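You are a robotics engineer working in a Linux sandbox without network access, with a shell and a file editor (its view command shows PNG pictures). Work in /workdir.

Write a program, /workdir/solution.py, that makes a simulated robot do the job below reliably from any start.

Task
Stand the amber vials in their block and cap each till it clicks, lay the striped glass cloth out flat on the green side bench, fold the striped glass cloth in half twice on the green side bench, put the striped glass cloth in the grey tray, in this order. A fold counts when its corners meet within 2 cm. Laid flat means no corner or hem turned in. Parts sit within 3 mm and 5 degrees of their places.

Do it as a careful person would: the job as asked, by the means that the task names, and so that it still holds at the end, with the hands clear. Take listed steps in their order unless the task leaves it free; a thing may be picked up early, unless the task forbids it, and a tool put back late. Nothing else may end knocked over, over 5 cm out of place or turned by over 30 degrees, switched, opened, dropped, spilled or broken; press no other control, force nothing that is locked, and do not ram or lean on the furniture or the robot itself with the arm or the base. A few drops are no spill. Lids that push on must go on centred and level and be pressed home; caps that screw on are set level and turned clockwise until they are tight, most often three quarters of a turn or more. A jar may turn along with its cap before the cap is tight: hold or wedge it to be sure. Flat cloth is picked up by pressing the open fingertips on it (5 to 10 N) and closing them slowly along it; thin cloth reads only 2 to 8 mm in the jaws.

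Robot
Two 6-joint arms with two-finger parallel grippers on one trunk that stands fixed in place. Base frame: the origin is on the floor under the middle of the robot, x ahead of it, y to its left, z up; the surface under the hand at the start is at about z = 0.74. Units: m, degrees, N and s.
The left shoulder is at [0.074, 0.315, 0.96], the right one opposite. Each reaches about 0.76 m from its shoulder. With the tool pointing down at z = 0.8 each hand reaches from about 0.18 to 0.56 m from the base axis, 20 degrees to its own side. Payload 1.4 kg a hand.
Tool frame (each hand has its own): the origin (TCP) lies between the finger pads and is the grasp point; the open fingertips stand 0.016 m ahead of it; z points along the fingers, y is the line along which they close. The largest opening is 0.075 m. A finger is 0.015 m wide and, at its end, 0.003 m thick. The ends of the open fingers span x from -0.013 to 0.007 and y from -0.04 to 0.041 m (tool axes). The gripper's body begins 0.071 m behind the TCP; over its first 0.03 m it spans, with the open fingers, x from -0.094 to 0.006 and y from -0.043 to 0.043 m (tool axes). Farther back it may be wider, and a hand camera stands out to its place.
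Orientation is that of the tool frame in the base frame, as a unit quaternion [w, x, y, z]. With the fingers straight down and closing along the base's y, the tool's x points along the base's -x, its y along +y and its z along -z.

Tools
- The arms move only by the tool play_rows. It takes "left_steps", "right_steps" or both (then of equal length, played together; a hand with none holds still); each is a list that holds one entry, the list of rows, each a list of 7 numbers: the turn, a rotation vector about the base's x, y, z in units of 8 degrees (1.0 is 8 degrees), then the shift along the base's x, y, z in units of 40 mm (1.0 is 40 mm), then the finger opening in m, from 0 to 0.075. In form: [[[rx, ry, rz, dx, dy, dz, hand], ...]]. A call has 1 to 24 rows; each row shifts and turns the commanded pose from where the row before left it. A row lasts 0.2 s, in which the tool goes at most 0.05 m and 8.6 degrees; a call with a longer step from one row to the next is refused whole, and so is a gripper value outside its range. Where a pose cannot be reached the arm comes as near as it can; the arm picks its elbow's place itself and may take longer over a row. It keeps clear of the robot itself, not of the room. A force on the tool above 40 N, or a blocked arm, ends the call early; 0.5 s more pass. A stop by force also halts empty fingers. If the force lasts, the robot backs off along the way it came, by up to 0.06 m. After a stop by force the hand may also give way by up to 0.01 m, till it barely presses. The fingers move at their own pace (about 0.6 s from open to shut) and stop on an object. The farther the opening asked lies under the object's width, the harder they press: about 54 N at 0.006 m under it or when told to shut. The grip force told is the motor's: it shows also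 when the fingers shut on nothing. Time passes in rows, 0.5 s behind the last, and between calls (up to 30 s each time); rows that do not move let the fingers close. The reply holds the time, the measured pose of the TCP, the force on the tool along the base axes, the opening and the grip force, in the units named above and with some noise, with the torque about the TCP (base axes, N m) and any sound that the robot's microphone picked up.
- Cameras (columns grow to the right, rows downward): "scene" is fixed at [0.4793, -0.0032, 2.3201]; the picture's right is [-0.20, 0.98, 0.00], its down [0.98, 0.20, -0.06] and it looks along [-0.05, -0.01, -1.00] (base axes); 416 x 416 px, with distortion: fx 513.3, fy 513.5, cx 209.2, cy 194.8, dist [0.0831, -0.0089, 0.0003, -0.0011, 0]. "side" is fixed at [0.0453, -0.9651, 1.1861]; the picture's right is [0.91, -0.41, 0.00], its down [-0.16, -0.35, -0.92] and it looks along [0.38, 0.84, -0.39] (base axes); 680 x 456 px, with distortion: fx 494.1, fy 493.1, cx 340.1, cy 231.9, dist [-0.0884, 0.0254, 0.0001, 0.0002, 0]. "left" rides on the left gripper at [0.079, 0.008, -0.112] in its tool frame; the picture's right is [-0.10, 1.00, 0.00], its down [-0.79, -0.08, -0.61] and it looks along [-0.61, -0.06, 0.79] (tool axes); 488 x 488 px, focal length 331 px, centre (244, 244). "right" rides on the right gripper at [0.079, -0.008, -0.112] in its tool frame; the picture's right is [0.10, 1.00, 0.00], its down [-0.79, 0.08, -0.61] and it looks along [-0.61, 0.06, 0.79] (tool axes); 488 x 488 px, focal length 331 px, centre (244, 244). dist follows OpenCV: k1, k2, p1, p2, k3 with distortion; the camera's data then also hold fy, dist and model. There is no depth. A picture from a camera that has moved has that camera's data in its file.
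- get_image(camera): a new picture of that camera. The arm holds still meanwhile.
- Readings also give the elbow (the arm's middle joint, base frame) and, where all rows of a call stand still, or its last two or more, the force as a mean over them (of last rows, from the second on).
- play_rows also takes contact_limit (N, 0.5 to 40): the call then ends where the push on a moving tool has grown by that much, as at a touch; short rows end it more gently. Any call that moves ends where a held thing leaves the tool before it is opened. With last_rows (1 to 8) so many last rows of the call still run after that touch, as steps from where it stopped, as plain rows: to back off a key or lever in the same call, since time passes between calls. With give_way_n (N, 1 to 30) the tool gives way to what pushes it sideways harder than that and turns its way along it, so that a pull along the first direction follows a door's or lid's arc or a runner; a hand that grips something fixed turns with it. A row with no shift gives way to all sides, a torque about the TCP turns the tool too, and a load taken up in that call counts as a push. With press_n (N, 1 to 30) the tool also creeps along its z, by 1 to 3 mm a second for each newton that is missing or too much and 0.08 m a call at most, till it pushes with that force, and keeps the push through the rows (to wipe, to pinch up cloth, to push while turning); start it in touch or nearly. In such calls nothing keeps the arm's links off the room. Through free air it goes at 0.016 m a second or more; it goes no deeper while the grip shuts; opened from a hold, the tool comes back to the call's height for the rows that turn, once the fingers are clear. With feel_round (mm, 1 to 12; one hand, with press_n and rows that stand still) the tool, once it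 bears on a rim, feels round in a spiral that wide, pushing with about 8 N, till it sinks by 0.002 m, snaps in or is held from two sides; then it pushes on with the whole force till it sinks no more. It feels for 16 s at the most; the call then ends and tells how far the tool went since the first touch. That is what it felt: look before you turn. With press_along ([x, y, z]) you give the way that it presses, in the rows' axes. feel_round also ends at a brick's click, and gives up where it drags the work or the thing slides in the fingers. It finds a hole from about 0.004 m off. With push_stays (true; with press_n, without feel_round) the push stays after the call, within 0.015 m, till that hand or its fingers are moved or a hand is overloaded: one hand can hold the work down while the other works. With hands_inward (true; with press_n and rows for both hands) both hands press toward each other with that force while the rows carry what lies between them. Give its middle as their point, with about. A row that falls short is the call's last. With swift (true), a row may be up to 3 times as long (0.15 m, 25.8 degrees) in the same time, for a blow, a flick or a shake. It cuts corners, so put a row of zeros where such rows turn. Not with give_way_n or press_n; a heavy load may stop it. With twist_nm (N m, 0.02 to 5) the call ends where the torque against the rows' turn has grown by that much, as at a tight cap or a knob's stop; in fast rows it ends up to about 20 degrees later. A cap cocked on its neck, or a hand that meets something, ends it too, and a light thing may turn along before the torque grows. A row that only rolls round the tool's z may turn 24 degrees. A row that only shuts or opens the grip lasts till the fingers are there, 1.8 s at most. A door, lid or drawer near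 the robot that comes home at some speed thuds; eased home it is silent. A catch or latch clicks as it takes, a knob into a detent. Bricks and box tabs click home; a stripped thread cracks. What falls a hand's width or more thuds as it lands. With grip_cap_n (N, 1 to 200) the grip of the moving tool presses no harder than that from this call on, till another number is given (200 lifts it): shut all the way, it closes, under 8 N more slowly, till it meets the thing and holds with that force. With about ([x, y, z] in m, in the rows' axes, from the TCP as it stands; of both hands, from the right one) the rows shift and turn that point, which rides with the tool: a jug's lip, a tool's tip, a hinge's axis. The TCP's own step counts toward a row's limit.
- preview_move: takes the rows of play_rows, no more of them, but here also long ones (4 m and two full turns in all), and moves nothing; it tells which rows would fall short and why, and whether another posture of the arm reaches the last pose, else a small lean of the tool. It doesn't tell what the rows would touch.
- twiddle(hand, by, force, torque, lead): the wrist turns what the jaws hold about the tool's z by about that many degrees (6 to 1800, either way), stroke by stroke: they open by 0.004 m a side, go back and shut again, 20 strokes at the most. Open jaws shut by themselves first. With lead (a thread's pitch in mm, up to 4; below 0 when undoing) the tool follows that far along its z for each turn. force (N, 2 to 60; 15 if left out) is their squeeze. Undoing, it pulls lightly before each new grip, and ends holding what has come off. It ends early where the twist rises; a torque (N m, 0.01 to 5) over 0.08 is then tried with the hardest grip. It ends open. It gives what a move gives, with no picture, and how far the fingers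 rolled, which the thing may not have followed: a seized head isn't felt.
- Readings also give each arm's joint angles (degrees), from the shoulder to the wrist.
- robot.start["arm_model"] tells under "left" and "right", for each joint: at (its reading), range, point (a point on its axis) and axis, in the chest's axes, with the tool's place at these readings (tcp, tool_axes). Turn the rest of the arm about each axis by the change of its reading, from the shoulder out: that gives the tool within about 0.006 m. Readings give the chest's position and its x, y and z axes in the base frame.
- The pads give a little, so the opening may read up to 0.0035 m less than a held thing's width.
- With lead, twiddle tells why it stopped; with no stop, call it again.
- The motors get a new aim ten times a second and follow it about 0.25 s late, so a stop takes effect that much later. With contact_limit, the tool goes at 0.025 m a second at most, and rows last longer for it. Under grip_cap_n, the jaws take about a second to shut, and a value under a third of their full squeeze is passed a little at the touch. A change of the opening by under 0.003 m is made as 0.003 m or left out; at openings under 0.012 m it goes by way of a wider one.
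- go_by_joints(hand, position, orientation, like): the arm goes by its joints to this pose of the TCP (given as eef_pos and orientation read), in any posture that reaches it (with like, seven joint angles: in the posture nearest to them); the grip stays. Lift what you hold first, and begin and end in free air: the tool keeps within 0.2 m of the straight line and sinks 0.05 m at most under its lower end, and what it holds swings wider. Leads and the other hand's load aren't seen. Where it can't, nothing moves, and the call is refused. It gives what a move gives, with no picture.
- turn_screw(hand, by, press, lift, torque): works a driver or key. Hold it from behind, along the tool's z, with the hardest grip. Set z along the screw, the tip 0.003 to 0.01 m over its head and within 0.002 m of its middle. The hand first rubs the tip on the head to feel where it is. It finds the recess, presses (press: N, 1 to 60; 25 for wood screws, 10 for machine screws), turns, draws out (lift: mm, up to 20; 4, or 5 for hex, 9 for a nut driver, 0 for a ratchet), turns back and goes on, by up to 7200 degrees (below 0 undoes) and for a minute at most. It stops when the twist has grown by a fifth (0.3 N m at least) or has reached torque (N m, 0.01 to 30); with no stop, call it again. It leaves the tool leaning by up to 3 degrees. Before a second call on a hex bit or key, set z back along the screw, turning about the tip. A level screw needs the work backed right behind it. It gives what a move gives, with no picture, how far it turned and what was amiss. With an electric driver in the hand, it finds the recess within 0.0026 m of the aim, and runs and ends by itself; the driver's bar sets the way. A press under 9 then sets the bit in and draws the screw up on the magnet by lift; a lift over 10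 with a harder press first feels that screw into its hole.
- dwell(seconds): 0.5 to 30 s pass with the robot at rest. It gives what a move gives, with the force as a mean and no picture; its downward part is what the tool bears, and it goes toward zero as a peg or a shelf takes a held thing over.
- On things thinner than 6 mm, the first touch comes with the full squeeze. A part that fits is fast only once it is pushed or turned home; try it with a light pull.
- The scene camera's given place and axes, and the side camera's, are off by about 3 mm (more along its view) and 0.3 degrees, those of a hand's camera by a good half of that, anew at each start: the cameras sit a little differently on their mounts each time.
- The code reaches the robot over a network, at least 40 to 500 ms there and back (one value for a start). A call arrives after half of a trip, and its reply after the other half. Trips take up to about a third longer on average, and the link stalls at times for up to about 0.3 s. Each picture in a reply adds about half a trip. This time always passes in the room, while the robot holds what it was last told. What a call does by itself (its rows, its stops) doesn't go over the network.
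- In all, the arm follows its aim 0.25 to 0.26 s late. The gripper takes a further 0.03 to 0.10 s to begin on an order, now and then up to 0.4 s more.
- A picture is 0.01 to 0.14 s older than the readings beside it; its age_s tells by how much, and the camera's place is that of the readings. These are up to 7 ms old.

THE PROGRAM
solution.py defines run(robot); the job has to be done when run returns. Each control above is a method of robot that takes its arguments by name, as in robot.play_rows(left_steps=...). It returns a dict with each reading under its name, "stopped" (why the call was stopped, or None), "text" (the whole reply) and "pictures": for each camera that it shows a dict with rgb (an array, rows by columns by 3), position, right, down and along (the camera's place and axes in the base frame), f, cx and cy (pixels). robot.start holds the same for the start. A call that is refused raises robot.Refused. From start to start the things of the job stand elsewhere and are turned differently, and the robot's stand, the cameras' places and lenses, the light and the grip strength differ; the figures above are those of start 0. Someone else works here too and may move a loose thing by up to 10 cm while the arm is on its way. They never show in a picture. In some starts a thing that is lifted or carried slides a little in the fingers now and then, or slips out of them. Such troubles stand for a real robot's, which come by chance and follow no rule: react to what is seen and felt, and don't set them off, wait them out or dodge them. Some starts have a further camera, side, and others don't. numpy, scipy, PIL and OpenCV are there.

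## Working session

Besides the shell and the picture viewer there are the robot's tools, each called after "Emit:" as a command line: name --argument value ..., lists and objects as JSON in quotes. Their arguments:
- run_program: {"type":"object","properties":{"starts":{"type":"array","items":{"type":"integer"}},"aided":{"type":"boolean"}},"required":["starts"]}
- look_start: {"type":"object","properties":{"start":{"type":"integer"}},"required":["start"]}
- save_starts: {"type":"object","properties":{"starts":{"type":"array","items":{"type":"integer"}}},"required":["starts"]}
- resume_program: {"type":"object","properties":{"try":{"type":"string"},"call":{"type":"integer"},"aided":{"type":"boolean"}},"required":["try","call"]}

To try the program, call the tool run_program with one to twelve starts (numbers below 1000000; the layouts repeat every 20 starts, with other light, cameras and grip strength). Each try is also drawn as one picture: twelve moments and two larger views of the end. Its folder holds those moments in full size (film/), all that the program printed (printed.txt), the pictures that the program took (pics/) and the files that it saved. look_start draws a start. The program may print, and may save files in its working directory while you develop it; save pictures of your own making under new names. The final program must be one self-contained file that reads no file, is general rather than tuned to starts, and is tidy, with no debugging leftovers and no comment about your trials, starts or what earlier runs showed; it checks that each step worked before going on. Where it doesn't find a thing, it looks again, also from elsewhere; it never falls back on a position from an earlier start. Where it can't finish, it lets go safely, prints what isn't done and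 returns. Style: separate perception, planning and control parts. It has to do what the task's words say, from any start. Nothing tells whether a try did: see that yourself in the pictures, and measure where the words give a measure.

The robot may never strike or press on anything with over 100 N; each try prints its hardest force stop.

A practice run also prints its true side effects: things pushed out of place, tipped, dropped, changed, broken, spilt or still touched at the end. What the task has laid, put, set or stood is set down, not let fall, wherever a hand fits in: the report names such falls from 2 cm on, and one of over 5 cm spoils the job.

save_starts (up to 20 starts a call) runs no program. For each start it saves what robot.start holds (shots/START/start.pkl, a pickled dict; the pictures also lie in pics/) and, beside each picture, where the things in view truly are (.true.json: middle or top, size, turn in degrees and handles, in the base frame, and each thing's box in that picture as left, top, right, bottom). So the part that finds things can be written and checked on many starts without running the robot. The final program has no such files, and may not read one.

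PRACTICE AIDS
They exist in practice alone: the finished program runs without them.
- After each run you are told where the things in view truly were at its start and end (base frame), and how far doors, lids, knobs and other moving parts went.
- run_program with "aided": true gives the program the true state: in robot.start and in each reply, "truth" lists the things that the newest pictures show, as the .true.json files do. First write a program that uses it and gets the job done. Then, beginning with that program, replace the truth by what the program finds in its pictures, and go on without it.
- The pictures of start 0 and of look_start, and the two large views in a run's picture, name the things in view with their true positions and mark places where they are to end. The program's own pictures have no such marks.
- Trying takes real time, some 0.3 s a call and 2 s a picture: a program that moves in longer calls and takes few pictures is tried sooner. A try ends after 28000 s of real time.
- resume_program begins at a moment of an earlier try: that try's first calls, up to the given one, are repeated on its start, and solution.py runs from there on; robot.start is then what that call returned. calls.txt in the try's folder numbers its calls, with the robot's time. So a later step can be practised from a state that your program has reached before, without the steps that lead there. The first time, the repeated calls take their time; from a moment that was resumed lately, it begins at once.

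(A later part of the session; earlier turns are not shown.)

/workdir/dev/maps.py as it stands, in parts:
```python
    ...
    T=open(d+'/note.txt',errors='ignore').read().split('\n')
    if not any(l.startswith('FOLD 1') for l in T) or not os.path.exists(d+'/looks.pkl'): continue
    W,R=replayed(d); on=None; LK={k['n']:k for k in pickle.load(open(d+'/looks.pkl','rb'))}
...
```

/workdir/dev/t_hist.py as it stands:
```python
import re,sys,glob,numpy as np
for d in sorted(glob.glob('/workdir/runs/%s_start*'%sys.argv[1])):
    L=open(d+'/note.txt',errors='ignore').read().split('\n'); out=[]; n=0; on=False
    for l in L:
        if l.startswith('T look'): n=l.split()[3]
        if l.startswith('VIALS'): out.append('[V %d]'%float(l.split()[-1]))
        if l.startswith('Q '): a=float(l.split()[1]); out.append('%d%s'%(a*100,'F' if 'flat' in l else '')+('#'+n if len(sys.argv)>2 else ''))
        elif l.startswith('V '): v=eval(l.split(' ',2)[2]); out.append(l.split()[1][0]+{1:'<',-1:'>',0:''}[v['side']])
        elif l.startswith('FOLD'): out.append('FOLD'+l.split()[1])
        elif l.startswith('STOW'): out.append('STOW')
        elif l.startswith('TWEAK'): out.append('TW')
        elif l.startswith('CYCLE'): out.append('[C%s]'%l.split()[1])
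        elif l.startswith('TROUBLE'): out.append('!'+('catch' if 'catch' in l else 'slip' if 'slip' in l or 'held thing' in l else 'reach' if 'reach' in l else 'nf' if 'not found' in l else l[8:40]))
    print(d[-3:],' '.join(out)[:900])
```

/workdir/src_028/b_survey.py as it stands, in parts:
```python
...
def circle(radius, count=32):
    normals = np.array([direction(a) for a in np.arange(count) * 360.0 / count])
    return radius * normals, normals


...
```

```bash
cd /workdir && cat dev/t_f2.py | head -30; for t in "FOLD 1" "FOLD 2" STOW; do echo == $t; python3 dev/t_f2.py 028 "$t"; done
```

```text
import re,sys,glob,numpy as np
def C(l): return np.array(eval(re.search(r'\[\[.*\]\]',l).group(0)),float)
def off(c,ref=None):
    return ' '.join('%d-%d:%s'%(i,j,str((c[i]-c[j]).astype(int).tolist()).replace(' ','')) for i,j in ref)
for d in sorted(glob.glob('/workdir/runs/%s_start*'%sys.argv[1])):
    L=open(d+'/note.txt',errors='ignore').read().split('\n'); cur=None; last=None
    for i,l in enumerate(L):
        if l.startswith(('FOLD','STOW','PART','DRAW','AGAIN')): cur=dict(head=l,before=last,ev=[],up=None,tip=None)
        if cur and l.startswith('TROUBLE'): cur['ev'].append('!'+l[8:40])
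        if cur and l.startswith('  lifted'): cur['ev'].append([round(float(x)*1e3,1) for x in re.findall(r'0\.\d+',l)])
        if cur and l.startswith('  up'): cur['tip']=np.array(re.findall(r'-?\d+\.',l)[:3],float)
        if cur and l.startswith('T up') and '[[' in l: cur['up']=C(l)
        if l.startswith('T look') and '[[' in l:
            last=C(l)
            if cur:
                k=cur['head'].split('{')[0].strip()
                if k in sys.argv[2:]:
                    c=last; s=d[-3:]+' #'+l.split()[3]+' '+re.sub("[{}':,]",'',cur['head']).replace('.0 ',' ')+' '+str(cur['ev'])
                    if k in('FOLD 1','DRAW'): print(s,off(c,((0,1),(3,2))),'len',[int(np.linalg.norm(c[a]-c[b])) for a,b in((0,3),(1,2))],'before',[int(np.linalg.norm(cur['before'][a]-cur['before'][b])) for a,b in((0,1),(3,2),(0,3),(1,2))])
                    else:
                        print(s); b=cur['before']
                        print('      before',off(b,((0,1),(3,2))+(((0,3),(1,2)) if k in('AGAIN','STOW') else ())),'| up',(cur['up']-cur['tip']).astype(int).tolist() if cur['up'] is not None else '')
                        print('      after ',off(c,((0,1),(3,2))+(((0,3),(1,2)) if k!='PART' else ())))
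                cur=None
== FOLD 1
320 #681 FOLD 1   [[2.2, 2.2]] 0-1:[8,-4,0] 3-2:[-40,-33,2] len [446, 474] before [325, 292, 451, 469]
321 #660 FOLD 1   [[2.9, 2.1]] 0-1:[16,-10,2] 3-2:[9,60,10] len [412, 342] before [329, 305, 416, 353]
321 #927 FOLD 1   [[2.1, 2.1]] 0-1:[19,-8,3] 3-2:[-13,-27,10] len [444, 463] before [325, 312, 444, 464]
322 #632 FOLD 1   [[2.1, 2.1]] 0-1:[4,-4,3] 3-2:[-17,-31,9] len [448, 475] before [324, 295, 441, 468]
324 #840 FOLD 1   [[2.2, 2.2]] 0-1:[-4,-8,-4] 3-2:[-30,-39,-1] len [439, 470] before [328, 179, 432, 415]
326 #800 FOLD 1   [[2.3, 2.3]] 0-1:[-1,5,-7] 3-2:[-3,3,-5] len [474, 472] before [330, 330, 471, 468]
328 #623 FOLD 1   [[2.0, 2.2]] 0-1:[8,3,-5] 3-2:[-18,-6,13] len [461, 470] before [329, 315, 462, 465]
328 #1062 FOLD 1   [[2.5, 2.0]] 0-1:[9,3,2] 3-2:[-26,-12,8] len [458, 473] before [326, 308, 461, 467]
329 #554 FOLD 1   [[2.2, 2.1]] 0-1:[-10,6,-1] 3-2:[-24,22,-3] len [456, 472] before [325, 321, 460, 469]
330 #455 FOLD 1   [[2.4, 2.2]] 0-1:[4,-5,2] 3-2:[-7,-15,12] len [464, 473] before [334, 316, 464, 466]
333 #674 FOLD 1   [[2.2, 2.4]] 0-1:[7,2,21] 3-2:[-4,2,21] len [466, 466] before [322, 318, 463, 458]
334 #616 FOLD 1   [[2.2, 2.0]] 0-1:[16,-35,-4] 3-2:[6,-5,0] len [471, 441] before [317, 317, 470, 436]
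336 #584 FOLD 1   [[2.2, 2.1]] 0-1:[6,-6,2] 3-2:[-22,-29,-1] len [447, 470] before [326, 296, 443, 457]
338 #629 FOLD 1   [[2.0, 2.0]] 0-1:[3,-1,3] 3-2:[-20,-28,17] len [447, 474] before [332, 298, 434, 466]
== FOLD 2
320 #705 FOLD 2 lean 55 apex 0.13  [[4.0]]
      before 0-1:[8,-4,0] 3-2:[-40,-33,2] | up 
      after  0-1:[5,7,-1] 3-2:[-37,-31,1] 0-3:[25,16,22] 1-2:[-17,-22,24]
321 #950 FOLD 2 lean 55 apex 0.17  [[2.6]]
      before 0-1:[19,-8,3] 3-2:[-13,-27,10] | up 
      after  0-1:[20,8,1] 3-2:[-11,-23,6] 0-3:[7,13,9] 1-2:[-24,-18,14]
322 #663 FOLD 2 lean 40 apex 0.13  [[3.9]]
      before 0-1:[4,-4,3] 3-2:[-17,-31,9] | up 
      after  0-1:[3,9,3] 3-2:[-19,-30,8] 0-3:[8,21,14] 1-2:[-14,-18,19]
324 #863 FOLD 2 lean 55 apex 0.17  [[2.5]]
      before 0-1:[-4,-8,-4] 3-2:[-30,-39,-1] | up 
      after  0-1:[-12,-1,17] 3-2:[-32,-37,0] 0-3:[16,21,22] 1-2:[-4,-15,5]
326 #824 FOLD 2 lean 55 apex 0.13  [[7.0]]
      before 0-1:[-1,5,-7] 3-2:[-3,3,-5] | up 
      after  0-1:[-1,5,-7] 3-2:[-12,-19,4] 0-3:[20,23,-24] 1-2:[9,-1,-13]
329 #576 FOLD 2 lean 55 apex 0.13  [[9.8]]
      before 0-1:[-10,6,-1] 3-2:[-24,22,-3] | up 
      after  0-1:[-10,6,0] 3-2:[4,-233,2] 0-3:[-7,259,-3] 1-2:[7,20,-1]
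330 #486 FOLD 2 lean 55 apex 0.17  [[3.4]]
      before 0-1:[4,-5,2] 3-2:[-7,-15,12] | up 
      after  0-1:[28,23,-18] 3-2:[-7,-8,9] 0-3:[-3,-2,16] 1-2:[-38,-33,43]
333 #697 FOLD 2 lean 55 apex 0.13  [[4.1]]
      before 0-1:[7,2,21] 3-2:[-4,2,21] | up 
      after  0-1:[9,2,8] 3-2:[10,29,-25] 0-3:[10,-9,1] 1-2:[11,18,-32]
336 #608 FOLD 2 lean 40 apex 0.17  [[2.3]]
      before 0-1:[6,-6,2] 3-2:[-22,-29,-1] | up 
      after  0-1:[49,89,-1] 3-2:[-24,-27,-1] 0-3:[6,29,12] 1-2:[-67,-87,12]
338 #652 FOLD 2 lean 55 apex 0.13  [[3.4]]
      before 0-1:[3,-1,3] 3-2:[-20,-28,17] | up 
      after  0-1:[9,0,-1] 3-2:[-8,-18,11] 0-3:[2,10,3] 1-2:[-15,-8,15]
== STOW
320 #743 STOW over 0.095  [[3.4]]
      before 0-1:[5,7,-1] 3-2:[-37,-31,1] 0-3:[25,16,22] 1-2:[-17,-22,24] | up 
      after  0-1:[5,6,0] 3-2:[-36,-28,-2] 0-3:[23,6,14] 1-2:[-18,-28,12]
321 #995 STOW over 0.07  [[3.3]]
      before 0-1:[20,8,1] 3-2:[-11,-23,6] 0-3:[7,13,9] 1-2:[-24,-18,14] | up 
      after  0-1:[17,8,-1] 3-2:[-17,-24,10] 0-3:[12,-3,-5] 1-2:[-22,-35,6]
322 #699 STOW over 0.07  [[3.1]]
      before 0-1:[3,9,3] 3-2:[-19,-30,8] 0-3:[8,21,14] 1-2:[-14,-18,19] | up 
      after  0-1:[1,13,4] 3-2:[-22,-24,8] 0-3:[6,5,6] 1-2:[-17,-32,10]
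324 #897 STOW over 0.095  [[4.0]]
      before 0-1:[-12,-1,17] 3-2:[-32,-37,0] 0-3:[16,21,22] 1-2:[-4,-15,5] | up 
      after  0-1:[-9,0,13] 3-2:[-4,0,-1] 0-3:[-7,-23,13] 1-2:[-2,-23,-1]
326 #864 STOW over 0.095  [[2.9]]
      before 0-1:[-1,5,-7] 3-2:[-12,-19,4] 0-3:[20,23,-24] 1-2:[9,-1,-13] | up 
      after  0-1:[1,4,-9] 3-2:[-6,-13,-6] 0-3:[14,32,-9] 1-2:[7,15,-6]
330 #521 STOW over 0.07  [[2.7]]
      before 0-1:[28,23,-18] 3-2:[-7,-8,9] 0-3:[-3,-2,16] 1-2:[-38,-33,43] | up 
      after  0-1:[8,8,-4] 3-2:[-5,-11,13] 0-3:[-4,-7,-5] 1-2:[-17,-26,12]
333 #734 STOW over 0.095  [[1.9]]
      before 0-1:[9,2,8] 3-2:[10,29,-25] 0-3:[10,-9,1] 1-2:[11,18,-32] | up 
      after  0-1:[8,-1,14] 3-2:[-6,38,-12] 0-3:[7,-3,0] 1-2:[-7,36,-26]
336 #648 STOW over 0.07  [[2.0]]
      before 0-1:[49,89,-1] 3-2:[-24,-27,-1] 0-3:[6,29,12] 1-2:[-67,-87,12] | up 
      after  0-1:[68,95,-4] 3-2:[-25,-17,-1] 0-3:[8,22,12] 1-2:[-85,-90,15]
338 #686 STOW over 0.07  [[4.4]]
      before 0-1:[9,0,-1] 3-2:[-8,-18,11] 0-3:[2,10,3] 1-2:[-15,-8,15] | up 
      after  0-1:[4,-2,-1] 3-2:[-15,-19,18] 0-3:[5,-10,-6] 1-2:[-14,-27,13]
```

```bash
cd /workdir && cat dev/t_ear.py | head -40; cat dev/pick.py dev/sheet.py
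```

```text
import re,sys,glob,numpy as np
def C(l): return np.array(eval(re.search(r'\[\[.*\]\]',l).group(0)),float)
def inset(c):
    d=lambda i,j:np.linalg.norm((c[i]-c[j])[:2]); s={0:1,1:0,2:3,3:2}; l={0:3,3:0,1:2,2:1}; g={0:2,2:0,1:3,3:1}
    return np.array([min(581-d(i,g[i]),1.4*(332-d(i,s[i]))+8,1.4*(472-d(i,l[i]))+8) for i in range(4)])
for run in sys.argv[1:]:
  for d in sorted(glob.glob('/workdir/runs/%s_start*'%run)):
    L=open(d+'/note.txt',errors='ignore').read().split('\n'); S=[]; act=None
    for i,l in enumerate(L):
        if l.startswith('T look') and '[[' in l: S.append(dict(c=C(l),n=l.split()[3],a=0,act='',op='',bad=''))
        elif S and l.startswith('Q '): S[-1]['a']=float(l.split()[1])
        elif S and l.startswith('V '): v=eval(l.split(' ',2)[2]); S[-1]['act']=l.split()[1][0]+{1:'<',-1:'>',0:''}[v['side']]
        elif S and l.startswith('  lifted'): S[-1]['op']=[round(float(x)*1e3,1) for x in re.findall(r'0\.\d+',l)]
        elif S and l.startswith('TROUBLE'): S[-1]['bad']='!'
    out=[]
    for a,b in zip(S,S[1:]):
        if a['a']>.9 and b['a']>.9 and a['act'].startswith('e') and not a['bad']:
            ia,ib=inset(a['c']),inset(b['c']); x=a['c'][:,0]; held=(x<np.median(x))==(a['act']=='e<')
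            for k in range(4):
                if max(ia[k],ib[k])>22: out.append('#%s c%d %s %d>%d'%(a['n'],k,'HELD%.1f'%a['op'][int(a['c'][k,1]<a['c'][:,1].mean())] if held[k] else 'free'+a['act'][1],ia[k],ib[k]))
    if out: print(d[-12:],'; '.join(out))
# pick.py RUN cols scale x0 x1 y0 y1 start:n ... -> crops of mosaics
import sys,glob,cv2,numpy as np
run,cols,k=sys.argv[1],int(sys.argv[2]),float(sys.argv[3]); x0,x1,y0,y1=map(int,sys.argv[4:8]); ims=[]
for a in sys.argv[8:]:
    s,n=a.split(':'); im=cv2.imread('/workdir/runs/%s_start%s/m%04d.jpg'%(run,s,int(n)))[y0:y1,x0:x1]
    im=cv2.resize(im,None,fx=k,fy=k,interpolation=cv2.INTER_AREA if k<1 else cv2.INTER_CUBIC); cv2.putText(im,a,(4,16),0,.55,(0,255,255),2); ims.append(im)
ims+=[np.zeros_like(ims[0])]*(-len(ims)%cols)
cv2.imwrite('/workdir/dev/m0.png',np.vstack([np.hstack(ims[i:i+cols]) for i in range(0,len(ims),cols)]))
# sheet.py RUN cols scale start[:first[:last]] ... -> dev/m0.png of the mosaics
import sys,glob,cv2,numpy as np
run,cols,k=sys.argv[1],int(sys.argv[2]),float(sys.argv[3]); ims=[]
for a in sys.argv[4:]:
    p=a.split(':'); fs=sorted(glob.glob('/workdir/runs/%s_start%s/m0*.jpg'%(run,p[0]))+glob.glob('/workdir/runs/%s_start%s/m1*.jpg'%(run,p[0])))
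    fs=fs[int(p[1]) if len(p)>1 else 0:int(p[2]) if len(p)>2 else None]
    ims+=[cv2.resize(cv2.imread(f),None,fx=k,fy=k,interpolation=cv2.INTER_AREA) for f in fs]
h,w=ims[0].shape[:2]; ims=[cv2.resize(i,(w,h)) for i in ims]+[np.zeros((h,w,3),np.uint8)]*(-len(ims)%cols)
cv2.imwrite('/workdir/dev/m0.png',np.vstack([np.hstack(ims[i:i+cols]) for i in range(0,len(ims),cols)]))
```

```bash
cd /workdir && python3 dev/t_hist.py 028 1 | cut -c1-420 | sed 's/^\(...\).*\[C1\]/\1/' ; python3 dev/t_ear.py 028
```

```text
320 24#323 h 43#346 e< !catch 45#366 e< !catch 45#389 e< 63#420 e> 96#448 e< !catch 96#467 e> 96#494 e< !catch 95#513 e< 96#541 e< 97#569 TW 98#586 e< !catch 95#606 e> 96#634 e< 97#661 FOLD1 49#681 FOLD2 26#705 STOW 28#743 [C2] 27#772 h 25#797 h 36#819 p 68#848 e> 86#873 e< 68#902 e> 88#926
321 23#328 h 43#353 p 46#381 e> 89#408 e< 91#435 e> 89#463 e> 89#490 TW 88#508 e> 89#536 TW 88#554 e> 89#582 e< 88#610 e> 89#638 FOLD1 44#660 [C2] 44#671 e> 90#699 e> 97#727 e< 93#754 e< !catch 90#775 e> 93#803 e< 96#831 TW 98#849 e< 96#877 e> 98F#905 FOLD1 49#927 FOLD2 26#950 STOW 28#995
322 25#263 h 38#285 p 60#318 e> 73#346 e< 82#374 e< 99#402 e< 99#429 TW 100#447 e< 97#474 TW 98#491 e< 98#519 TW 99#537 e< 98#565 TW 98#582 e< 97#610 FOLD1 49#632 FOLD2 27#663 STOW 28#699 [C2] 28#729 h 24#754 h 35#776 p 55#812 p 44#839 e> 36#872
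324 24#256 h 36#278 p 52#306 e> 86#331 e< 98#357 e< 97#383 TW 98#400 e< 98#428 TW 99#444 e< 97#470 TW 98#488 e< !catch 95#507 e> 96#535 e< !slip 88#557 p 53#587 p 56#619 h 33#646 p 55#673 p 56#696 h !slip 56#716 h 28#741 p 46#767 e> !catch 47#787 e> 89#813 FOLD1 49#840 FOLD2 27#863 STOW 27#897
326 28#358 h 39#383 p 55#415 p 56#441 h 37#468 p 56#494 e> 84#519 e< 99#545 e< 98#573 TW 100#591 e< 99#619 TW !reach [C2] 100#642 e< 99#670 e< 98#698 TW 100#715 e< 93#746 e> 100#774 FOLD1 49#800 FOLD2 26#824 STOW 27#864 [C3] 27#895 h !reach [C4] 22#926 h 39#950 p 55#979 e> 84#1008 e< 99#1036
328 26#355 h 42#378 e< 61#408 e> 98#435 e< 97#463 e< 98#489 TW 97#507 e< 97#535 TW 98#552 e< 98#580 TW 98#598 FOLD1 50#623 [C2] 50#634 e> 56#662 e> 61#689 e> 61#717 e> 61#745 p 55#771 e> 87#797 e> 89#826 e< 88#853 e> 97#882 e< 96#909 TW 98#927 e< 98#954 TW 98#971 e< 98#999 TW 98#1016 e< 97#1042 FOLD1 50#1062
329 25#267 h 37#292 p 55#320 p 54#345 e> 54#373 p 44#396 p 63#423 e> 60#448 p 71#472 e> 98#499 e> 98F#527 FOLD1 49#554 FOLD2 30#576 [C2] 30#587 h 38#610 p 51#634 p 52#666 h 37#691 p 56#717 e> 96#743 e> 95#770 e< 97#797 TW 98#814
330 25#316 h 45#341 e< 56#371 e> 94#400 e< 97F#428 FOLD1 49#455 FOLD2 25#486 STOW 27#521 [C2] 27#546 h 25#570 h 28#595 p 27#622 p 37#648 h 26#671 p 31#703 p 38#733 h 32#757 p 39#781 e> 92#806 e< 96#832 e< !catch 94#857 e> 94#885 e< 97#913 e< 96#939 TW !catch 96#955
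333 25#341 h 47#363 p 53#389 e> 93#414 e< 96#441 e< 97#467 e< 97#493 e< 97#519 e> 93#547 e> 92#575 TW 91#597 e< 98#625 e> 98#652 FOLD1 49#674 FOLD2 25#697 STOW 26#734 [C2] 26#763 h 20#786 h 36#809 p 53#836 e> 83#864 e< 77#893 e> 88#918 e< !catch 88#939
334 27#307 h 32#332 p 50#360 e> 88#388 e< 99#415 e> 99#443 TW 99#461 e> 97#489 TW 99#505 e> 98#532 TW 100#549 e> 98#577 TW 99#594 FOLD1 49#616 [C2] 49#627 e> !slip 46#649 e> 53#678 e< 49#707 e< 49#734 e< 49#762 p 32#787 e< 34#814 e< 34#843 p 41#869 p 38#893 h 30#917
336 25#268 h 56#292 p 55#317 e> 82#341 e< 96#368 e< 96#394 TW 99#410 e< 96#436 TW 98#453 e< 96#479 TW 99#495 e< 97#521 TW 99#537 e< 96#563 FOLD1 49#584 FOLD2 25#608 STOW 27#648 [C2] 27#678 h 23#701 h 19#726 h 32#749 e< 42#778 p 44#803 p 42#832
338 25#276 h 37#300 p !catch 37#321 p 51#352 e> 87#378 e< 97#405 e> 98#433 e< 96#461 TW 97#478 e< 95#504 TW 96#520 e< 96#547 TW 97#564 e< 97#592 TW 97#609 FOLD1 49#629 FOLD2 26#652 STOW 28#686 [C2] 27#715 h 21#738 h 32#762 p 53#791 p 53#817 h 44#841 p 55#868 p 55#893
028_start320 #467 c2 free> 25>12; #513 c2 HELD2.4 23>8; #541 c3 free< 9>51; #606 c3 HELD2.0 55>55; #634 c3 free< 55>37
028_start321 #727 c0 free< 7>38; #727 c1 HELD2.1 14>34; #727 c2 HELD2.3 7>34; #727 c3 free< 51>37; #803 c1 HELD2.4 31>30; #803 c3 free< 34>40; #849 c1 HELD2.1 18>23; #849 c3 free< 36>46; #877 c1 free> 23>17; #877 c3 HELD1.9 46>35
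028_start322 #447 c3 free< 20>29; #491 c3 free< 25>23; #537 c3 free< 20>52; #582 c3 free< 51>51
028_start324 #444 c3 free< 22>63; #507 c3 HELD1.8 37>57
028_start326 #715 c1 free< 25>18
028_start328 #507 c3 free< 32>24; #552 c3 free< 29>24; #971 c3 free< 24>21; #1016 c3 free< 28>22
028_start329 #499 c3 free> 19>22; #743 c1 free> 21>32; #770 c1 HELD1.9 32>51
028_start330 #400 c3 free< 49>18; #806 c1 free< 39>16; #913 c3 HELD7.8 18>35
028_start333 #414 c0 free< 36>13; #414 c1 HELD2.2 18>27; #414 c3 free< 44>13; #441 c1 HELD1.6 27>21; #467 c1 HELD1.9 21>25; #493 c1 HELD2.2 25>29; #519 c1 free> 29>19; #519 c2 free> 16>56; #547 c1 free> 19>24; #547 c2 free> 56>18; #547 c3 HELD1.9 13>65; #597 c1 HELD1.9 15>33; #597 c3 free< 90>30; #625 c1 free> 33>21; #625 c3 HELD1.9 30>20
028_start334 #415 c1 free> 24>20; #415 c3 HELD1.9 26>9; #461 c1 free> 28>24; #505 c1 free> 31>21; #549 c1 free> 24>31
028_start336 #368 c3 free< 21>51; #410 c3 free< 45>49; #453 c3 free< 45>46; #495 c3 free< 40>43; #537 c3 free< 43>47
028_start338 #405 c3 HELD1.4 24>16; #433 c3 free< 16>32; #478 c3 free< 38>48; #520 c3 free< 41>41; #564 c3 free< 54>46
```

```bash
cd /workdir && python3 dev/pick.py 028 4 0.62 20 630 20 480 336:268 336:292 336:317 336:341 336:368 336:394 336:410 336:436 322:402 322:429 322:447 322:474 322:491 322:519 322:537 322:565
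```

```text
(no output)
```

View /workdir/dev/m0.png

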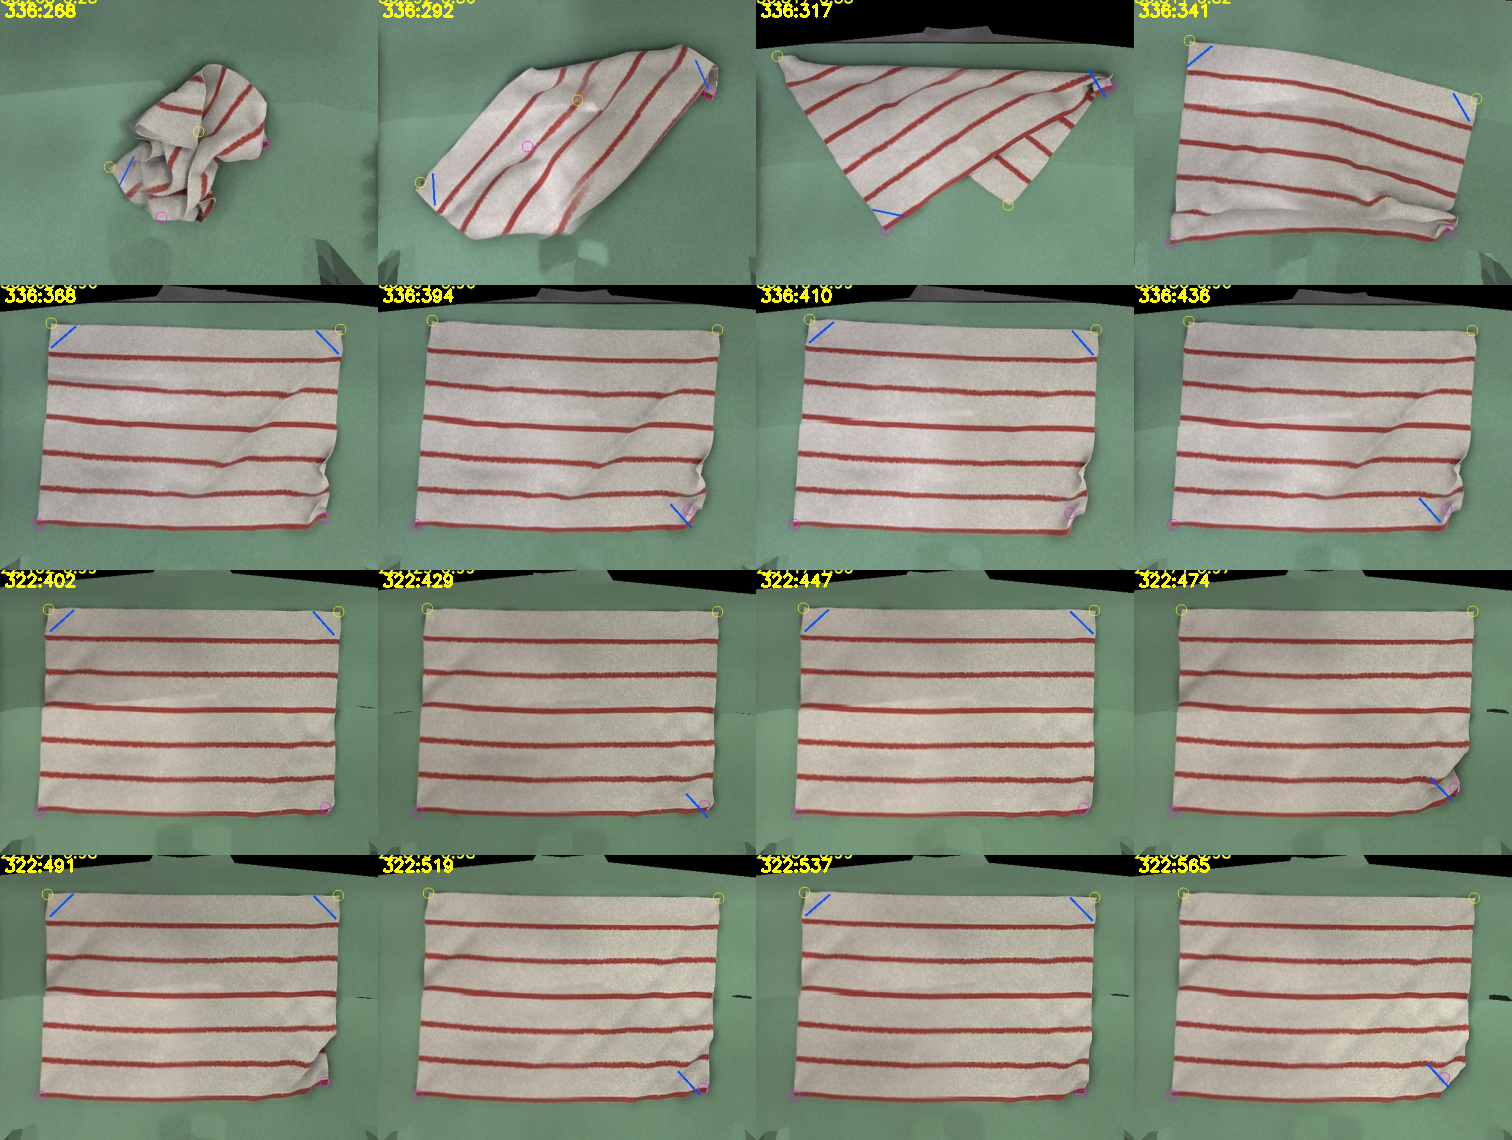

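```bash
cd /workdir && cat dev/zoom.py; python3 dev/t_ear.py 026 | cut -c1-330
```

```text
# zoom.py RUN cols half_mm start:n:corner ...   corner crops from the mosaics
import sys,glob,cv2,numpy as np,pickle
run,cols,half=sys.argv[1],int(sys.argv[2]),int(sys.argv[3]); ims=[]
for a in sys.argv[4:]:
    s,n,c=a.split(':'); im=cv2.imread('/workdir/runs/%s_start%s/m%04d.jpg'%(run,s,int(n)))
    x={'l':100,'r':545}[c[1]]; y={'t':95,'b':405}[c[0]]
    im=cv2.copyMakeBorder(im,half,half,half,half,cv2.BORDER_CONSTANT)[y:y+2*half,x:x+2*half]; im=cv2.resize(im,(390,390),interpolation=cv2.INTER_CUBIC); cv2.putText(im,a,(4,20),0,.7,(0,255,255),2); ims.append(im)
ims+=[np.zeros_like(ims[0])]*(-len(ims)%cols)
cv2.imwrite('/workdir/dev/m0.png',np.vstack([np.hstack(ims[i:i+cols]) for i in range(0,len(ims),cols)]))
026_start208 #148 c1 free< 11>31
026_start238 #147 c2 HELD3.8 23>6; #147 c3 free< 43>30; #175 c1 HELD1.8 7>26; #175 c3 free< 30>27
026_start248 #371 c3 free> 83>41; #398 c3 free> 41>44
026_start268 #129 c3 free> 35>24; #157 c3 free> 24>54
026_start270 #216 c3 free< 28>13
026_start276 #183 c1 HELD2.4 3>25
```

```bash
cd /workdir && cat > dev/z3.py <<'E'
# z3.py RUN cols scale half corner start:n ... -> crops of mosaics round a true corner
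import sys,glob,cv2,re,numpy as np
run,cols,k,half,corner=sys.argv[1],int(sys.argv[2]),float(sys.argv[3]),int(sys.argv[4]),int(sys.argv[5]); ims=[]
for a in sys.argv[6:]:
    p=a.split(':'); d='/workdir/runs/%s_start%s/'%(run,p[0])
    fs=sorted(glob.glob(d+'m[01]*.jpg')); fs=[d+'m%04d.jpg'%int(p[1])] if len(p)==2 else fs[int(p[1]):int(p[2])]
    import pickle; LK={l['n']:l for l in pickle.load(open(d+'looks.pkl','rb'))}
    for f in fs:
        im=cv2.imread(f); n=int(f[-8:-4]); C=LK[n]['C']
        # locate the rings to get the offset
        m=((im[...,0]>170)&(im[...,2]>170)&(im[...,1]<130))|((im[...,0]<110)&(im[...,1]>170)&(im[...,2]>170)); m[:32,:260]=0
        best=None; T=np.zeros((1400,1700),np.float32); rel=np.round((C[:,:2]-C[corner,:2])*1e3).astype(int)
        ring=np.zeros((21,21),np.float32); cv2.circle(ring,(10,10),9,1,1); r=cv2.filter2D(m.astype(np.float32),-1,ring); r=cv2.GaussianBlur(r,(3,3),0); P=np.pad(r,700)
        s=sum(P[700+x:1200+x,700+y:1350+y] for x,y in rel); i,j=np.unravel_index(s.argmax(),s.shape)
        c=np.pad(im,((half,half),(half,half),(0,0)))[i:i+2*half,j:j+2*half]
        c=cv2.resize(c,None,fx=k,fy=k,interpolation=cv2.INTER_CUBIC); cv2.putText(c,'%s:%d z%d'%(p[0],n,C[corner,2]*1e3-740),(4,16),0,.5,(0,255,255),1); ims.append(c)
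ims+=[np.zeros_like(ims[0])]*(-len(ims)%cols)
cv2.imwrite('/workdir/dev/m0.png',np.vstack([np.hstack(ims[i:i+cols]) for i in range(0,len(ims),cols)]))
E
python3 dev/z3.py 028 8 1.3 75 3 320:0:1 321:0:1 322:0:1 324:0:1 326:0:1 328:0:1 329:0:1 330:0:1 320:1:2 321:1:2 322:1:2 324:1:2 326:1:2 328:1:2 329:1:2 330:1:2  320:4:5 321:2:3 322:2:3 324:2:3 326:2:3 328:2:3 329:2:3 330:2:3 320:5:6 321:3:4 322:3:4 324:3:4 326:3:4 328:3:4 329:3:4 330:3:4 320:7:8 321:4:5 322:4:5 324:4:5 326:6:7 328:4:5 329:9:10 330:4:5
```

```text
(no output)
```

View /workdir/dev/m0.png

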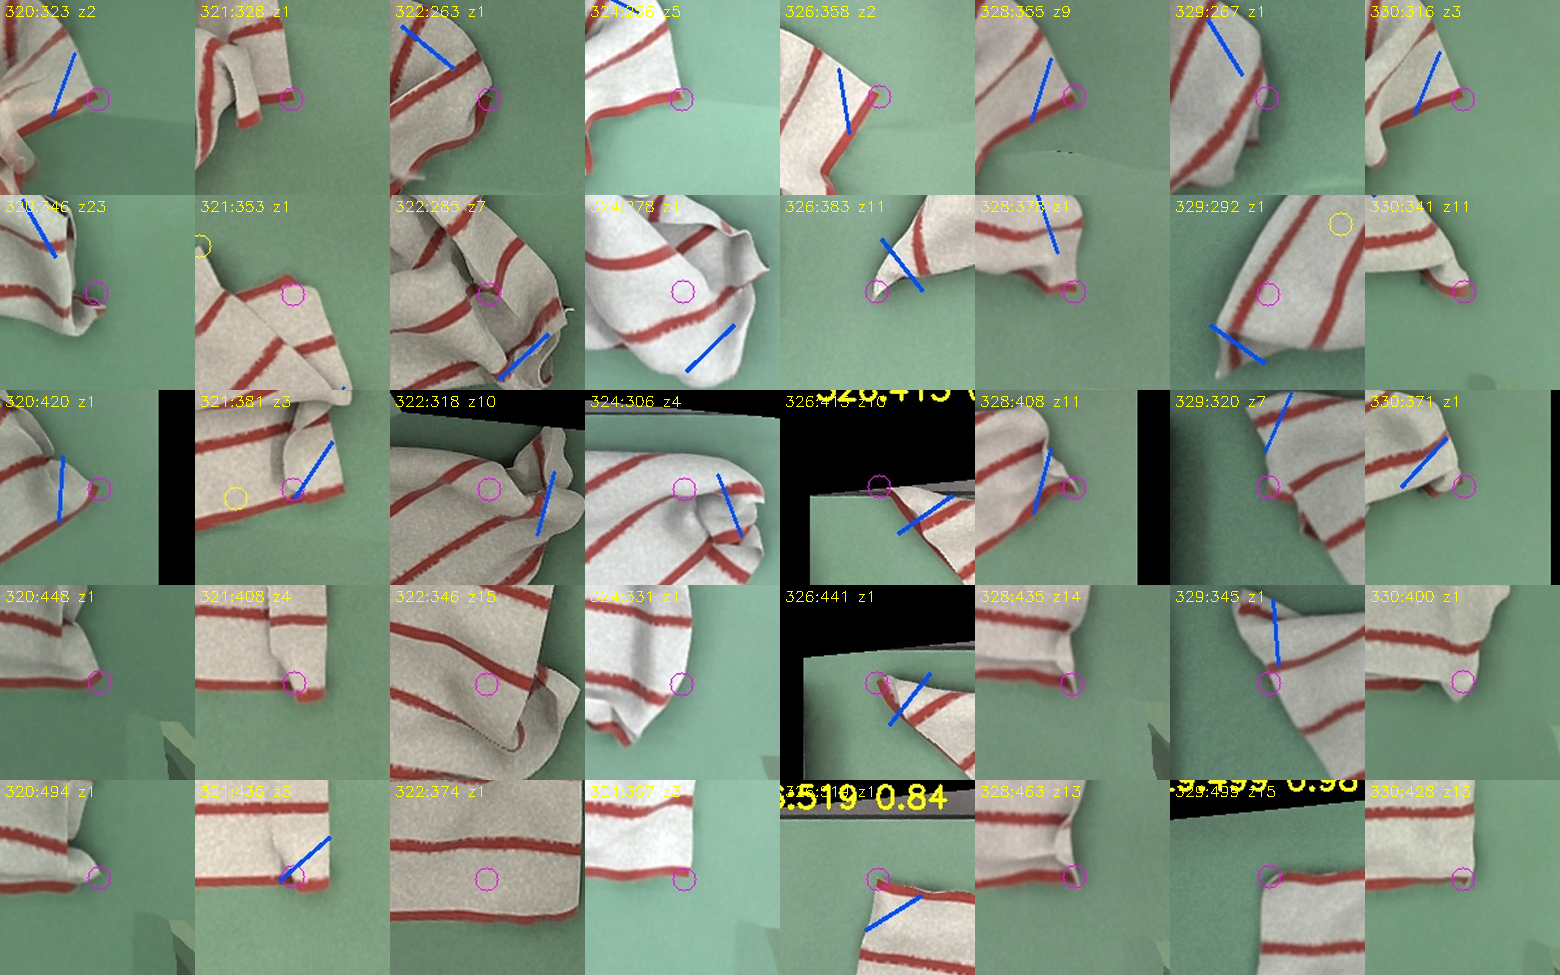

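```bash
cd /workdir && cat dev/e18.py; for d in runs/026_start*; do echo -n "${d: -3} "; grep -a -m1 -i "cap" $d/note.txt | cut -c1-100; done; python3 dev/t_hist.py 026 | cut -c1-200
```

```text
import traceback
RNG=np.random.default_rng(START)
class Late(Exception): pass
def now(): return [l[2]['t'] for l in _R[0].log if l[2].get('t') is not None][-1]
PASSES=[0]
def vary(tag,g):
    PASSES[0]+=tag=='edge'
    if now()>LIMIT or (PASSES[0]>4 and LASTQ[0].is_open()): raise Late()
    note('V',tag,dict(side=int(g.side),merit=round(float(g.merit),1),m=[round(float(t.match),2) for t in g.tips.values()]))
LASTQ=[None]; _tq=tell_quad
def tell_quad(q): LASTQ[0]=q; _tq(q)
LIMIT=900
def roughly(q,times):
    e=np.array(q.size)-(CLOTH_WIDTH/2,CLOTH_LENGTH/times); return q.stripes_across and -.05<e.min() and e.max()<.06
def go(R):
    W=Workplace(R); W.calibrate(); K=(START//20)
    OPT['cap']=(12.,25.,12.,200.)[K%4]; note('CAP',OPT['cap'])
    C=ClothWork(W)
    try: C.make_room()
    except Trouble as e: note('TROUBLE room',e)
    note('ROOM',C.centre,W.survey.tray.pose,W.survey.block.pose,now())
    def step(name,f,q,same,keys,tries=3):
        for attempt in range(tries):
            OPT.update({k:float(RNG.choice(v)) for k,v in keys.items()}); note(name,{k:OPT[k] for k in keys})
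            try: f(q); ok=True
            except Trouble as e: note('TROUBLE',e); C.let_go(); ok=False
            q=Quad(C.look()); tell_quad(q)
            if not same(q): break
        return q
    def partial(q):
        place=C.lift_middle(q,.10); C.tips.carry({'right':shifted(place,.02*UP)},speed=.1); C.tips.smooth_out(['right'],OPT['wide2'])
    def again(q):
        C.lift_packet(q); C.lay_packet(.225,0,OPT['lean3'])
    F2=dict(share=[.5,.62],press=[8,16],wide2=[.075,.075,.062],lean2=[22])
    SC=dict(roll=[42,56],under=[.008,.016],stay=[0,1],lean3=[25])
    seen=C.look(); cycle=K
    while now()<LIMIT:
        PASSES[0]=0; cycle+=1
        try: q=C.spread(seen,[])
        except (Late,Trouble) as e:
            note('TROUBLE spread',e); q=Quad(C.look())
            if not q.is_open(): break
        q=step('FOLD 1',C.fold_lengthwise,q,Quad.is_open,dict(lean1=[22]))
        note('  folded',q.is_folded(1))
        for n in range(3*(cycle%3!=0)):
            if not roughly(q,1): break
            q=step('PART',partial,q,None or (lambda q:False),F2)
            if q.size[1]>.3 and q.size[1]<.466: q=step('DRAW',C.draw_out,q,lambda q:.3<q.size[1]<.45,{},2)
        if roughly(q,1):
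            q=step('FOLD 2',C.fold_across,q,lambda q:roughly(q,1),F2)
            note('  folded',q.is_folded(2))
            for n in range(3):
                if roughly(q,2): q=step('AGAIN',again,q,lambda q:False,SC)
            if roughly(q,2):
                q=step('STOW',C.stow,q,lambda q:roughly(q,2) and not W.survey.tray.covers(q.centre,TRAY_SIZE,0),SC)
                truth('stowed')
                if now()>LIMIT-200: break
        seen=q.seen
    try: C.tray.put_back(); C.tips.park('right'); C.block.put_back()
    except Trouble as e: note('TROUBLE back',e)
    C.tips.park(*HANDS); truth('end')
208 CAP 12.0
216 CAP 12.0
218 CAP 12.0
230 CAP 200.0
238 CAP 200.0
248 CAP 12.0
250 CAP 12.0
258 CAP 12.0
268 CAP 25.0
270 CAP 25.0
276 CAP 25.0
278 CAP 25.0
208 26 h 53 e< 65 e> !catch 64 e> 98 e< 99 !spread  FOLD1 50 36 42 45 35 41 45 35 40 46 FOLD2 26 24 24 !slip 24 STOW 26 !nf
216 25 h 45 p 56 e> 98 e< 100F FOLD1 50 33 40 46 41 46 39 45 48 FOLD2 26 25 23 20 STOW !slip 20 STOW 17 !nf
218 26 h 30 p 55 e> 88 e< !slip 35 p 45 p 43 h 28 p 49 p 47 h 37 p 44 p 43 h 35 p 46 e> 91 e< !slip 90 !spread  FOLD1 50 39 44 48 37 43 48 39 45 49 FOLD2 25 27 26 27 STOW 15
230 25 h 48 e> 74 e< !catch 73 e> 71 e< 97F FOLD1 51 FOLD2 21 18 20 20 STOW 24 24 h 24 h !reach
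238 27 h 32 p 65 e> 90 e< !slip 91 e< 96 e< 95 !spread  FOLD1 51 FOLD2 27 26 26 25 STOW 14 14 h 27 h 27 p 47 p 56 e> 89 !spread  FOLD1 52 38 44 48 36 41 45
248 26 h !catch 27 h 28 p 56 e> !slip 37 p !reach 37 p !reach 40 p !catch 41 p !catch 38 p !reach 38 p !reach 41 p !slip 40 p 53 e> 91 e> 98 e> 96 !spread  FOLD1 52 41 48 49 37 44 49 36 41 46 FOLD2 21
250 25 h 33 p 53 e> 95 e< 98F FOLD1 !catch 98F FOLD1 49 37 42 46 39 44 47 41 46 48 FOLD2 25 22 25
258 27 h 31 p 56 p 56 e> 97F FOLD1 50 38 44 48 35 41 46 37 42 47 FOLD2 26 24 !slip 24 !slip 24 STOW !slip 24 STOW 15
268 26 h 51 e> 73 e< 95 e> 96 e> 95 !spread  FOLD1 52 39 45 49 42 47 37 44 48 FOLD2 28 28 h 25 h 21 p !reach
270 25 h 42 p !catch 42 p !catch 31 p 57 p 53 e> 95 e< 97F FOLD1 51 36 43 48 35 40 46 35 42 46 FOLD2 28 24 18 16 STOW 25
276 25 h 36 p 56 e> 86 e< 97 e> 95 e< 97 !spread  FOLD1 50 34 42 47 39 46 49 36 42 47 FOLD2 25 25 25 25 STOW 16
278 27 h 33 p !catch 34 p 40 e> 86 e< 98F FOLD1 49 35 41 47 38 44 48 37 43 46 FOLD2 27 !slip 27 22 21 STOW 20
```

```bash
cd /workdir && diff <(sed -n '/def rub/,/def scoop/p' src_026/d_ucloth.py) <(sed -n '/def rub/,/def scoop/p' src/d_ucloth.py); grep -n "cap" src_026/d_ucloth.py src_026/e_ucloth.py src_026/d_ctrl.py | head; diff <(sed -n '/def trail/,/def tweak/p' src/e_ucloth.py) <(sed -n '/def trail/,/def spread(/p' src_026/e_ucloth.py)
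```

```text
9,17c9,23
<         self.through([self.over(places, -0.001)], 0.04)
<         arms.push({h: -newtons * UP for h in places}, rows=2)
<         note("  pressed", *[(h[0], np.round((self.tip(h) - places[h][:3]) * 1e3), np.round(places[h][3:5]), float(arms.force(h)[2]), round(float(arms.reading[h + '_ft_torque'] @ direction(places[h][3])), 2)) for h in places])
<         parts = np.r_[np.linspace(0, 1, int(abs(last - first) / 0.007) + 2)[1:], 1, 1, 1, 1]
<         if arms.send({h: [(arms.told[h][0] + s * drift[h], arms.told[h][1], first + s * (last - first)) for s in parts] for h in places},
<                      grip_cap_n=max(OPT["cap"], 1.4 * newtons)):
<             arms.push({h: -newtons * UP for h in places}, rows=2)
<             arms.hold({h: last for h in places}, rows=4)
<         closed(self, places, last)
---
>         done = 0.0
>         for _ in range(3):
>             poses = self.over({h: shifted(place, done * drift[h]) for h, place in places.items()}, -0.001)
>             stopped = arms.through([{h: (*pose, first + done * (last - first)) for h, pose in poses.items()}], speed=0.04)
>             stopped = stopped or arms.push({h: -newtons * UP for h in places}, rows=2)
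>             note("  pressed", *[(h[0], np.round((self.tip(h) - places[h][:3]) * 1e3), np.round(places[h][3:5]), float(arms.force(h)[2])) for h in places])
>             parts = np.r_[np.linspace(done, 1, int((1 - done) * abs(last - first) / 0.007) + 2)[1:], 1, 1, 1, 1]
>             stopped = stopped or arms.send({h: [(arms.told[h][0] + (s - done) * drift[h], arms.told[h][1], first + s * (last - first))
>                                                 for s in parts] for h in places})
>             if not stopped or "held thing" not in stopped:
>                 break
>             done = max(np.clip((arms.opening(h) - first) / (last - first), 0, 1) for h in places)
>             done = 1.0 if done > 0.75 else done
>         if stopped:
>             arms.hold(dict.fromkeys(places, last), rows=4)
21a28,30
>         if any(place is None for place in places.values()):
>             raise Trouble("the cloth is out of reach")
>         mark_places(places)
src_026/d_ucloth.py:87:                     grip_cap_n=max(OPT["cap"], 1.4 * newtons)):
src_026/d_ucloth.py:115:        arms.send({hand: track[5:]}, grip_cap_n=OPT["cap"])
src_026/e_ucloth.py:7:OPT = dict(cap=200.0, press=8.0, wide2=0.075, share=0.5, lean2=22, scoop_wide=0.045, roll=50, under=0.012, stay=1.0, lean3=25,
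src_026/e_ucloth.py:65:            arms.send({hand: [(*arms.told[hand], opening) for opening in (*np.linspace(wide, self.width, 4), 0, 0)]}, grip_cap_n=200)
18c18
<         """Pinches the cloth with one hand and trails it."""
---
>         """Pinches the cloth with one hand and trails it. Tells where that hand let go."""
22a23
>         return at_height(self.tips.tip(hand), BENCH_Z)
29c30
<         tips, centre, apart = self.tips, self.spot(-0.03, 0, height), max(self.tips.apart() - 0.025, 0.23)
---
>         tips, centre, apart = self.tips, self.spot(-0.03, 0, height), self.tips.apart() - 0.025
65c66
<     def tweak(self, point, inward):
---
>     def spread(self, seen, shunned):
```

```bash
cd /workdir && python3 dev/pick.py 028 6 0.95 185 465 130 370 320:705 321:950 322:663 324:863 326:824 330:486 320:743 321:995 322:699 324:897 326:864 330:521 333:697 336:608 338:652 329:576 321:490 321:638 333:734 336:648 338:686 328:745 334:707 334:734
```

```text
(no output)
```

View /workdir/dev/m0.png

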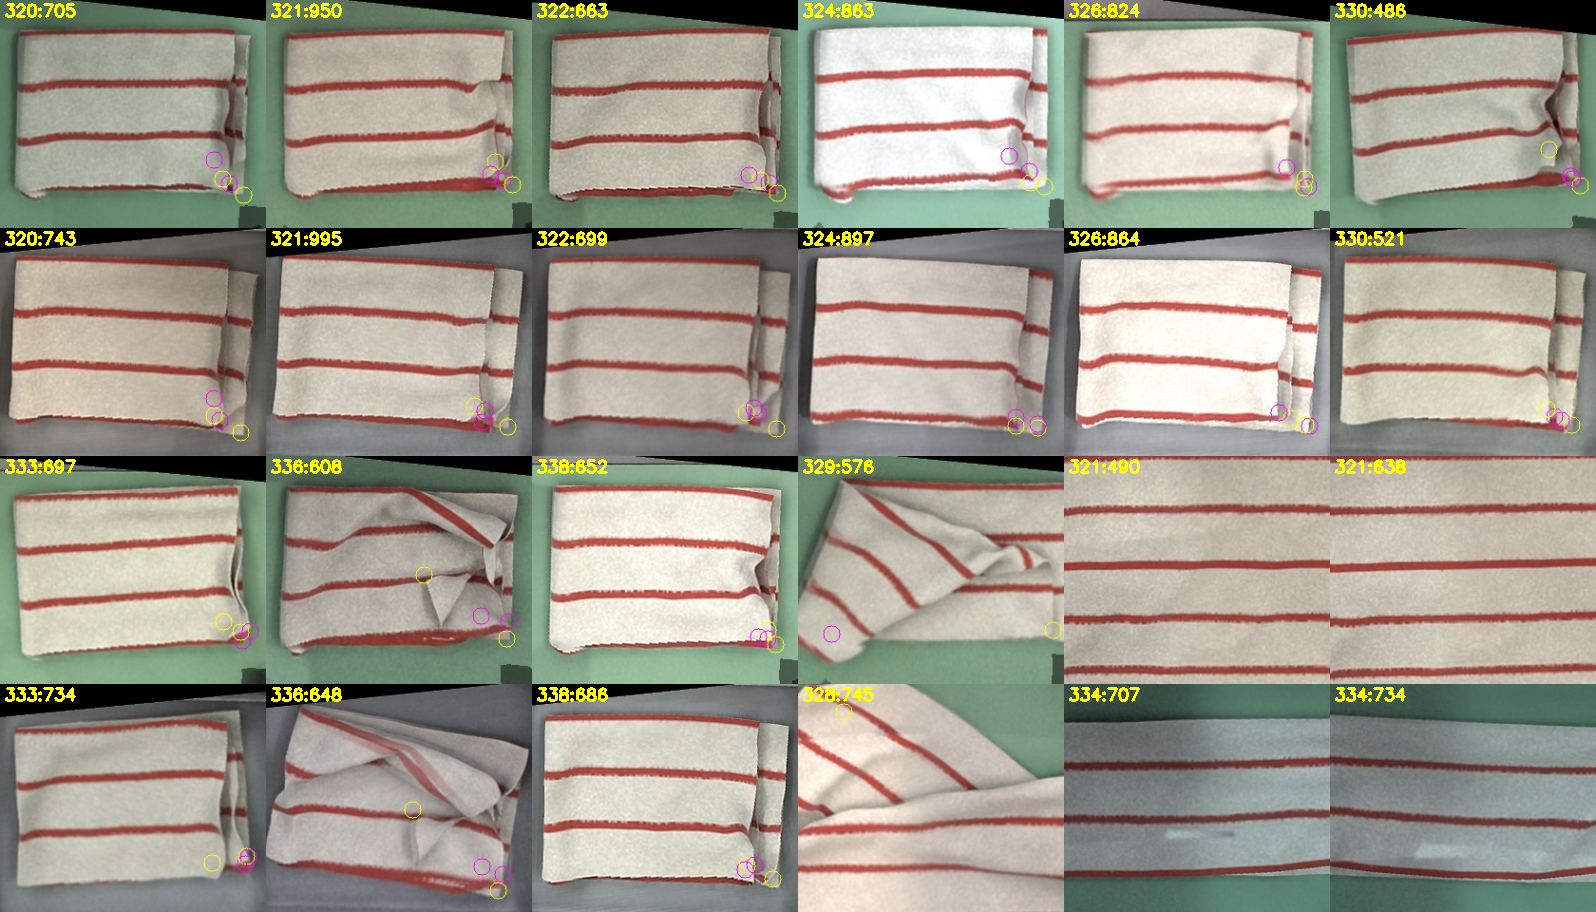

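```bash
cd /workdir && python3 dev/pick.py 028 4 0.62 20 630 20 480 321:353 321:381 321:408 321:490 321:638 321:671 321:699 321:727 333:441 333:467 333:519 333:652 334:415 334:443 334:489 334:594; grep -a "T look" runs/028_start326/note.txt | sed -n '8,16p' | cut -c1-170;  grep -a "^Q" runs/028_start326/note.txt | sed -n '8,16p'
```

```text
T look # 545 t None [[326,254,746],[639,238,747],[644,-229,747],[315,-214,743]] 0.97 top 0.75 d01,32,03,12,02,13 313 329 468 467 578 556
T look # 573 t None [[320,257,748],[632,241,747],[634,-228,746],[306,-210,741]] 0.96 top 0.75 d01,32,03,12,02,13 312 328 467 469 577 556
T look # 591 t None [[326,262,748],[649,245,748],[641,-220,745],[308,-207,741]] 0.98 top 0.752 d01,32,03,12,02,13 323 333 469 465 575 566
T look # 619 t None [[315,249,749],[635,247,749],[647,-222,745],[314,-216,741]] 0.97 top 0.75 d01,32,03,12,02,13 320 333 465 469 576 563
T look # 642 t None [[319,254,749],[638,251,741],[653,-214,745],[316,-212,741]] 0.98 top 0.752 d01,32,03,12,02,13 319 337 466 465 574 563
T look # 670 t None [[312,254,748],[627,244,741],[642,-221,746],[313,-213,742]] 0.97 top 0.751 d01,32,03,12,02,13 315 329 467 465 578 554
T look # 698 t None [[315,248,747],[631,241,742],[643,-226,746],[312,-215,741]] 0.96 top 0.751 d01,32,03,12,02,13 316 331 463 467 576 556
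T look # 715 t None [[325,257,747],[644,235,742],[648,-221,746],[314,-211,741]] 0.97 top 0.758 d01,32,03,12,02,13 319 334 468 456 576 554
T look # 746 t None [[316,245,750],[621,244,742],[645,-220,746],[318,-205,751]] 0.92 top 0.758 d01,32,03,12,02,13 305 327 450 464 569 541
Q 0.99 [470. 328. 470. 317.] [0.91 0.9  0.95 0.41] 12 3 
Q 0.98 [470. 331. 472. 313.] [0.92 0.92 0.95 0.38] 14 4 
Q 1.00 [471. 334. 468. 324.] [0.94 0.93 0.93 0.04] 11 4 
Q 0.99 [466. 334. 472. 322.] [0.92 0.94 0.95 0.34] 10 5 
Q 1.00 [468. 336. 466. 316.] [0.91 0.92 0.92 0.  ] 16 2 
Q 0.99 [468. 328. 468. 312.] [0.91 0.93 0.96 0.45] 18 3 
Q 0.98 [464. 332. 470. 312.] [0.9  0.93 0.95 0.58] 15 7 
Q 1.00 [470. 336. 460. 315.] [0.9  0.93 0.94 0.19] 21 5 
Q 0.93 [452. 326. 467. 302.] [0.53 0.73 0.95 0.57] 22 14 
```

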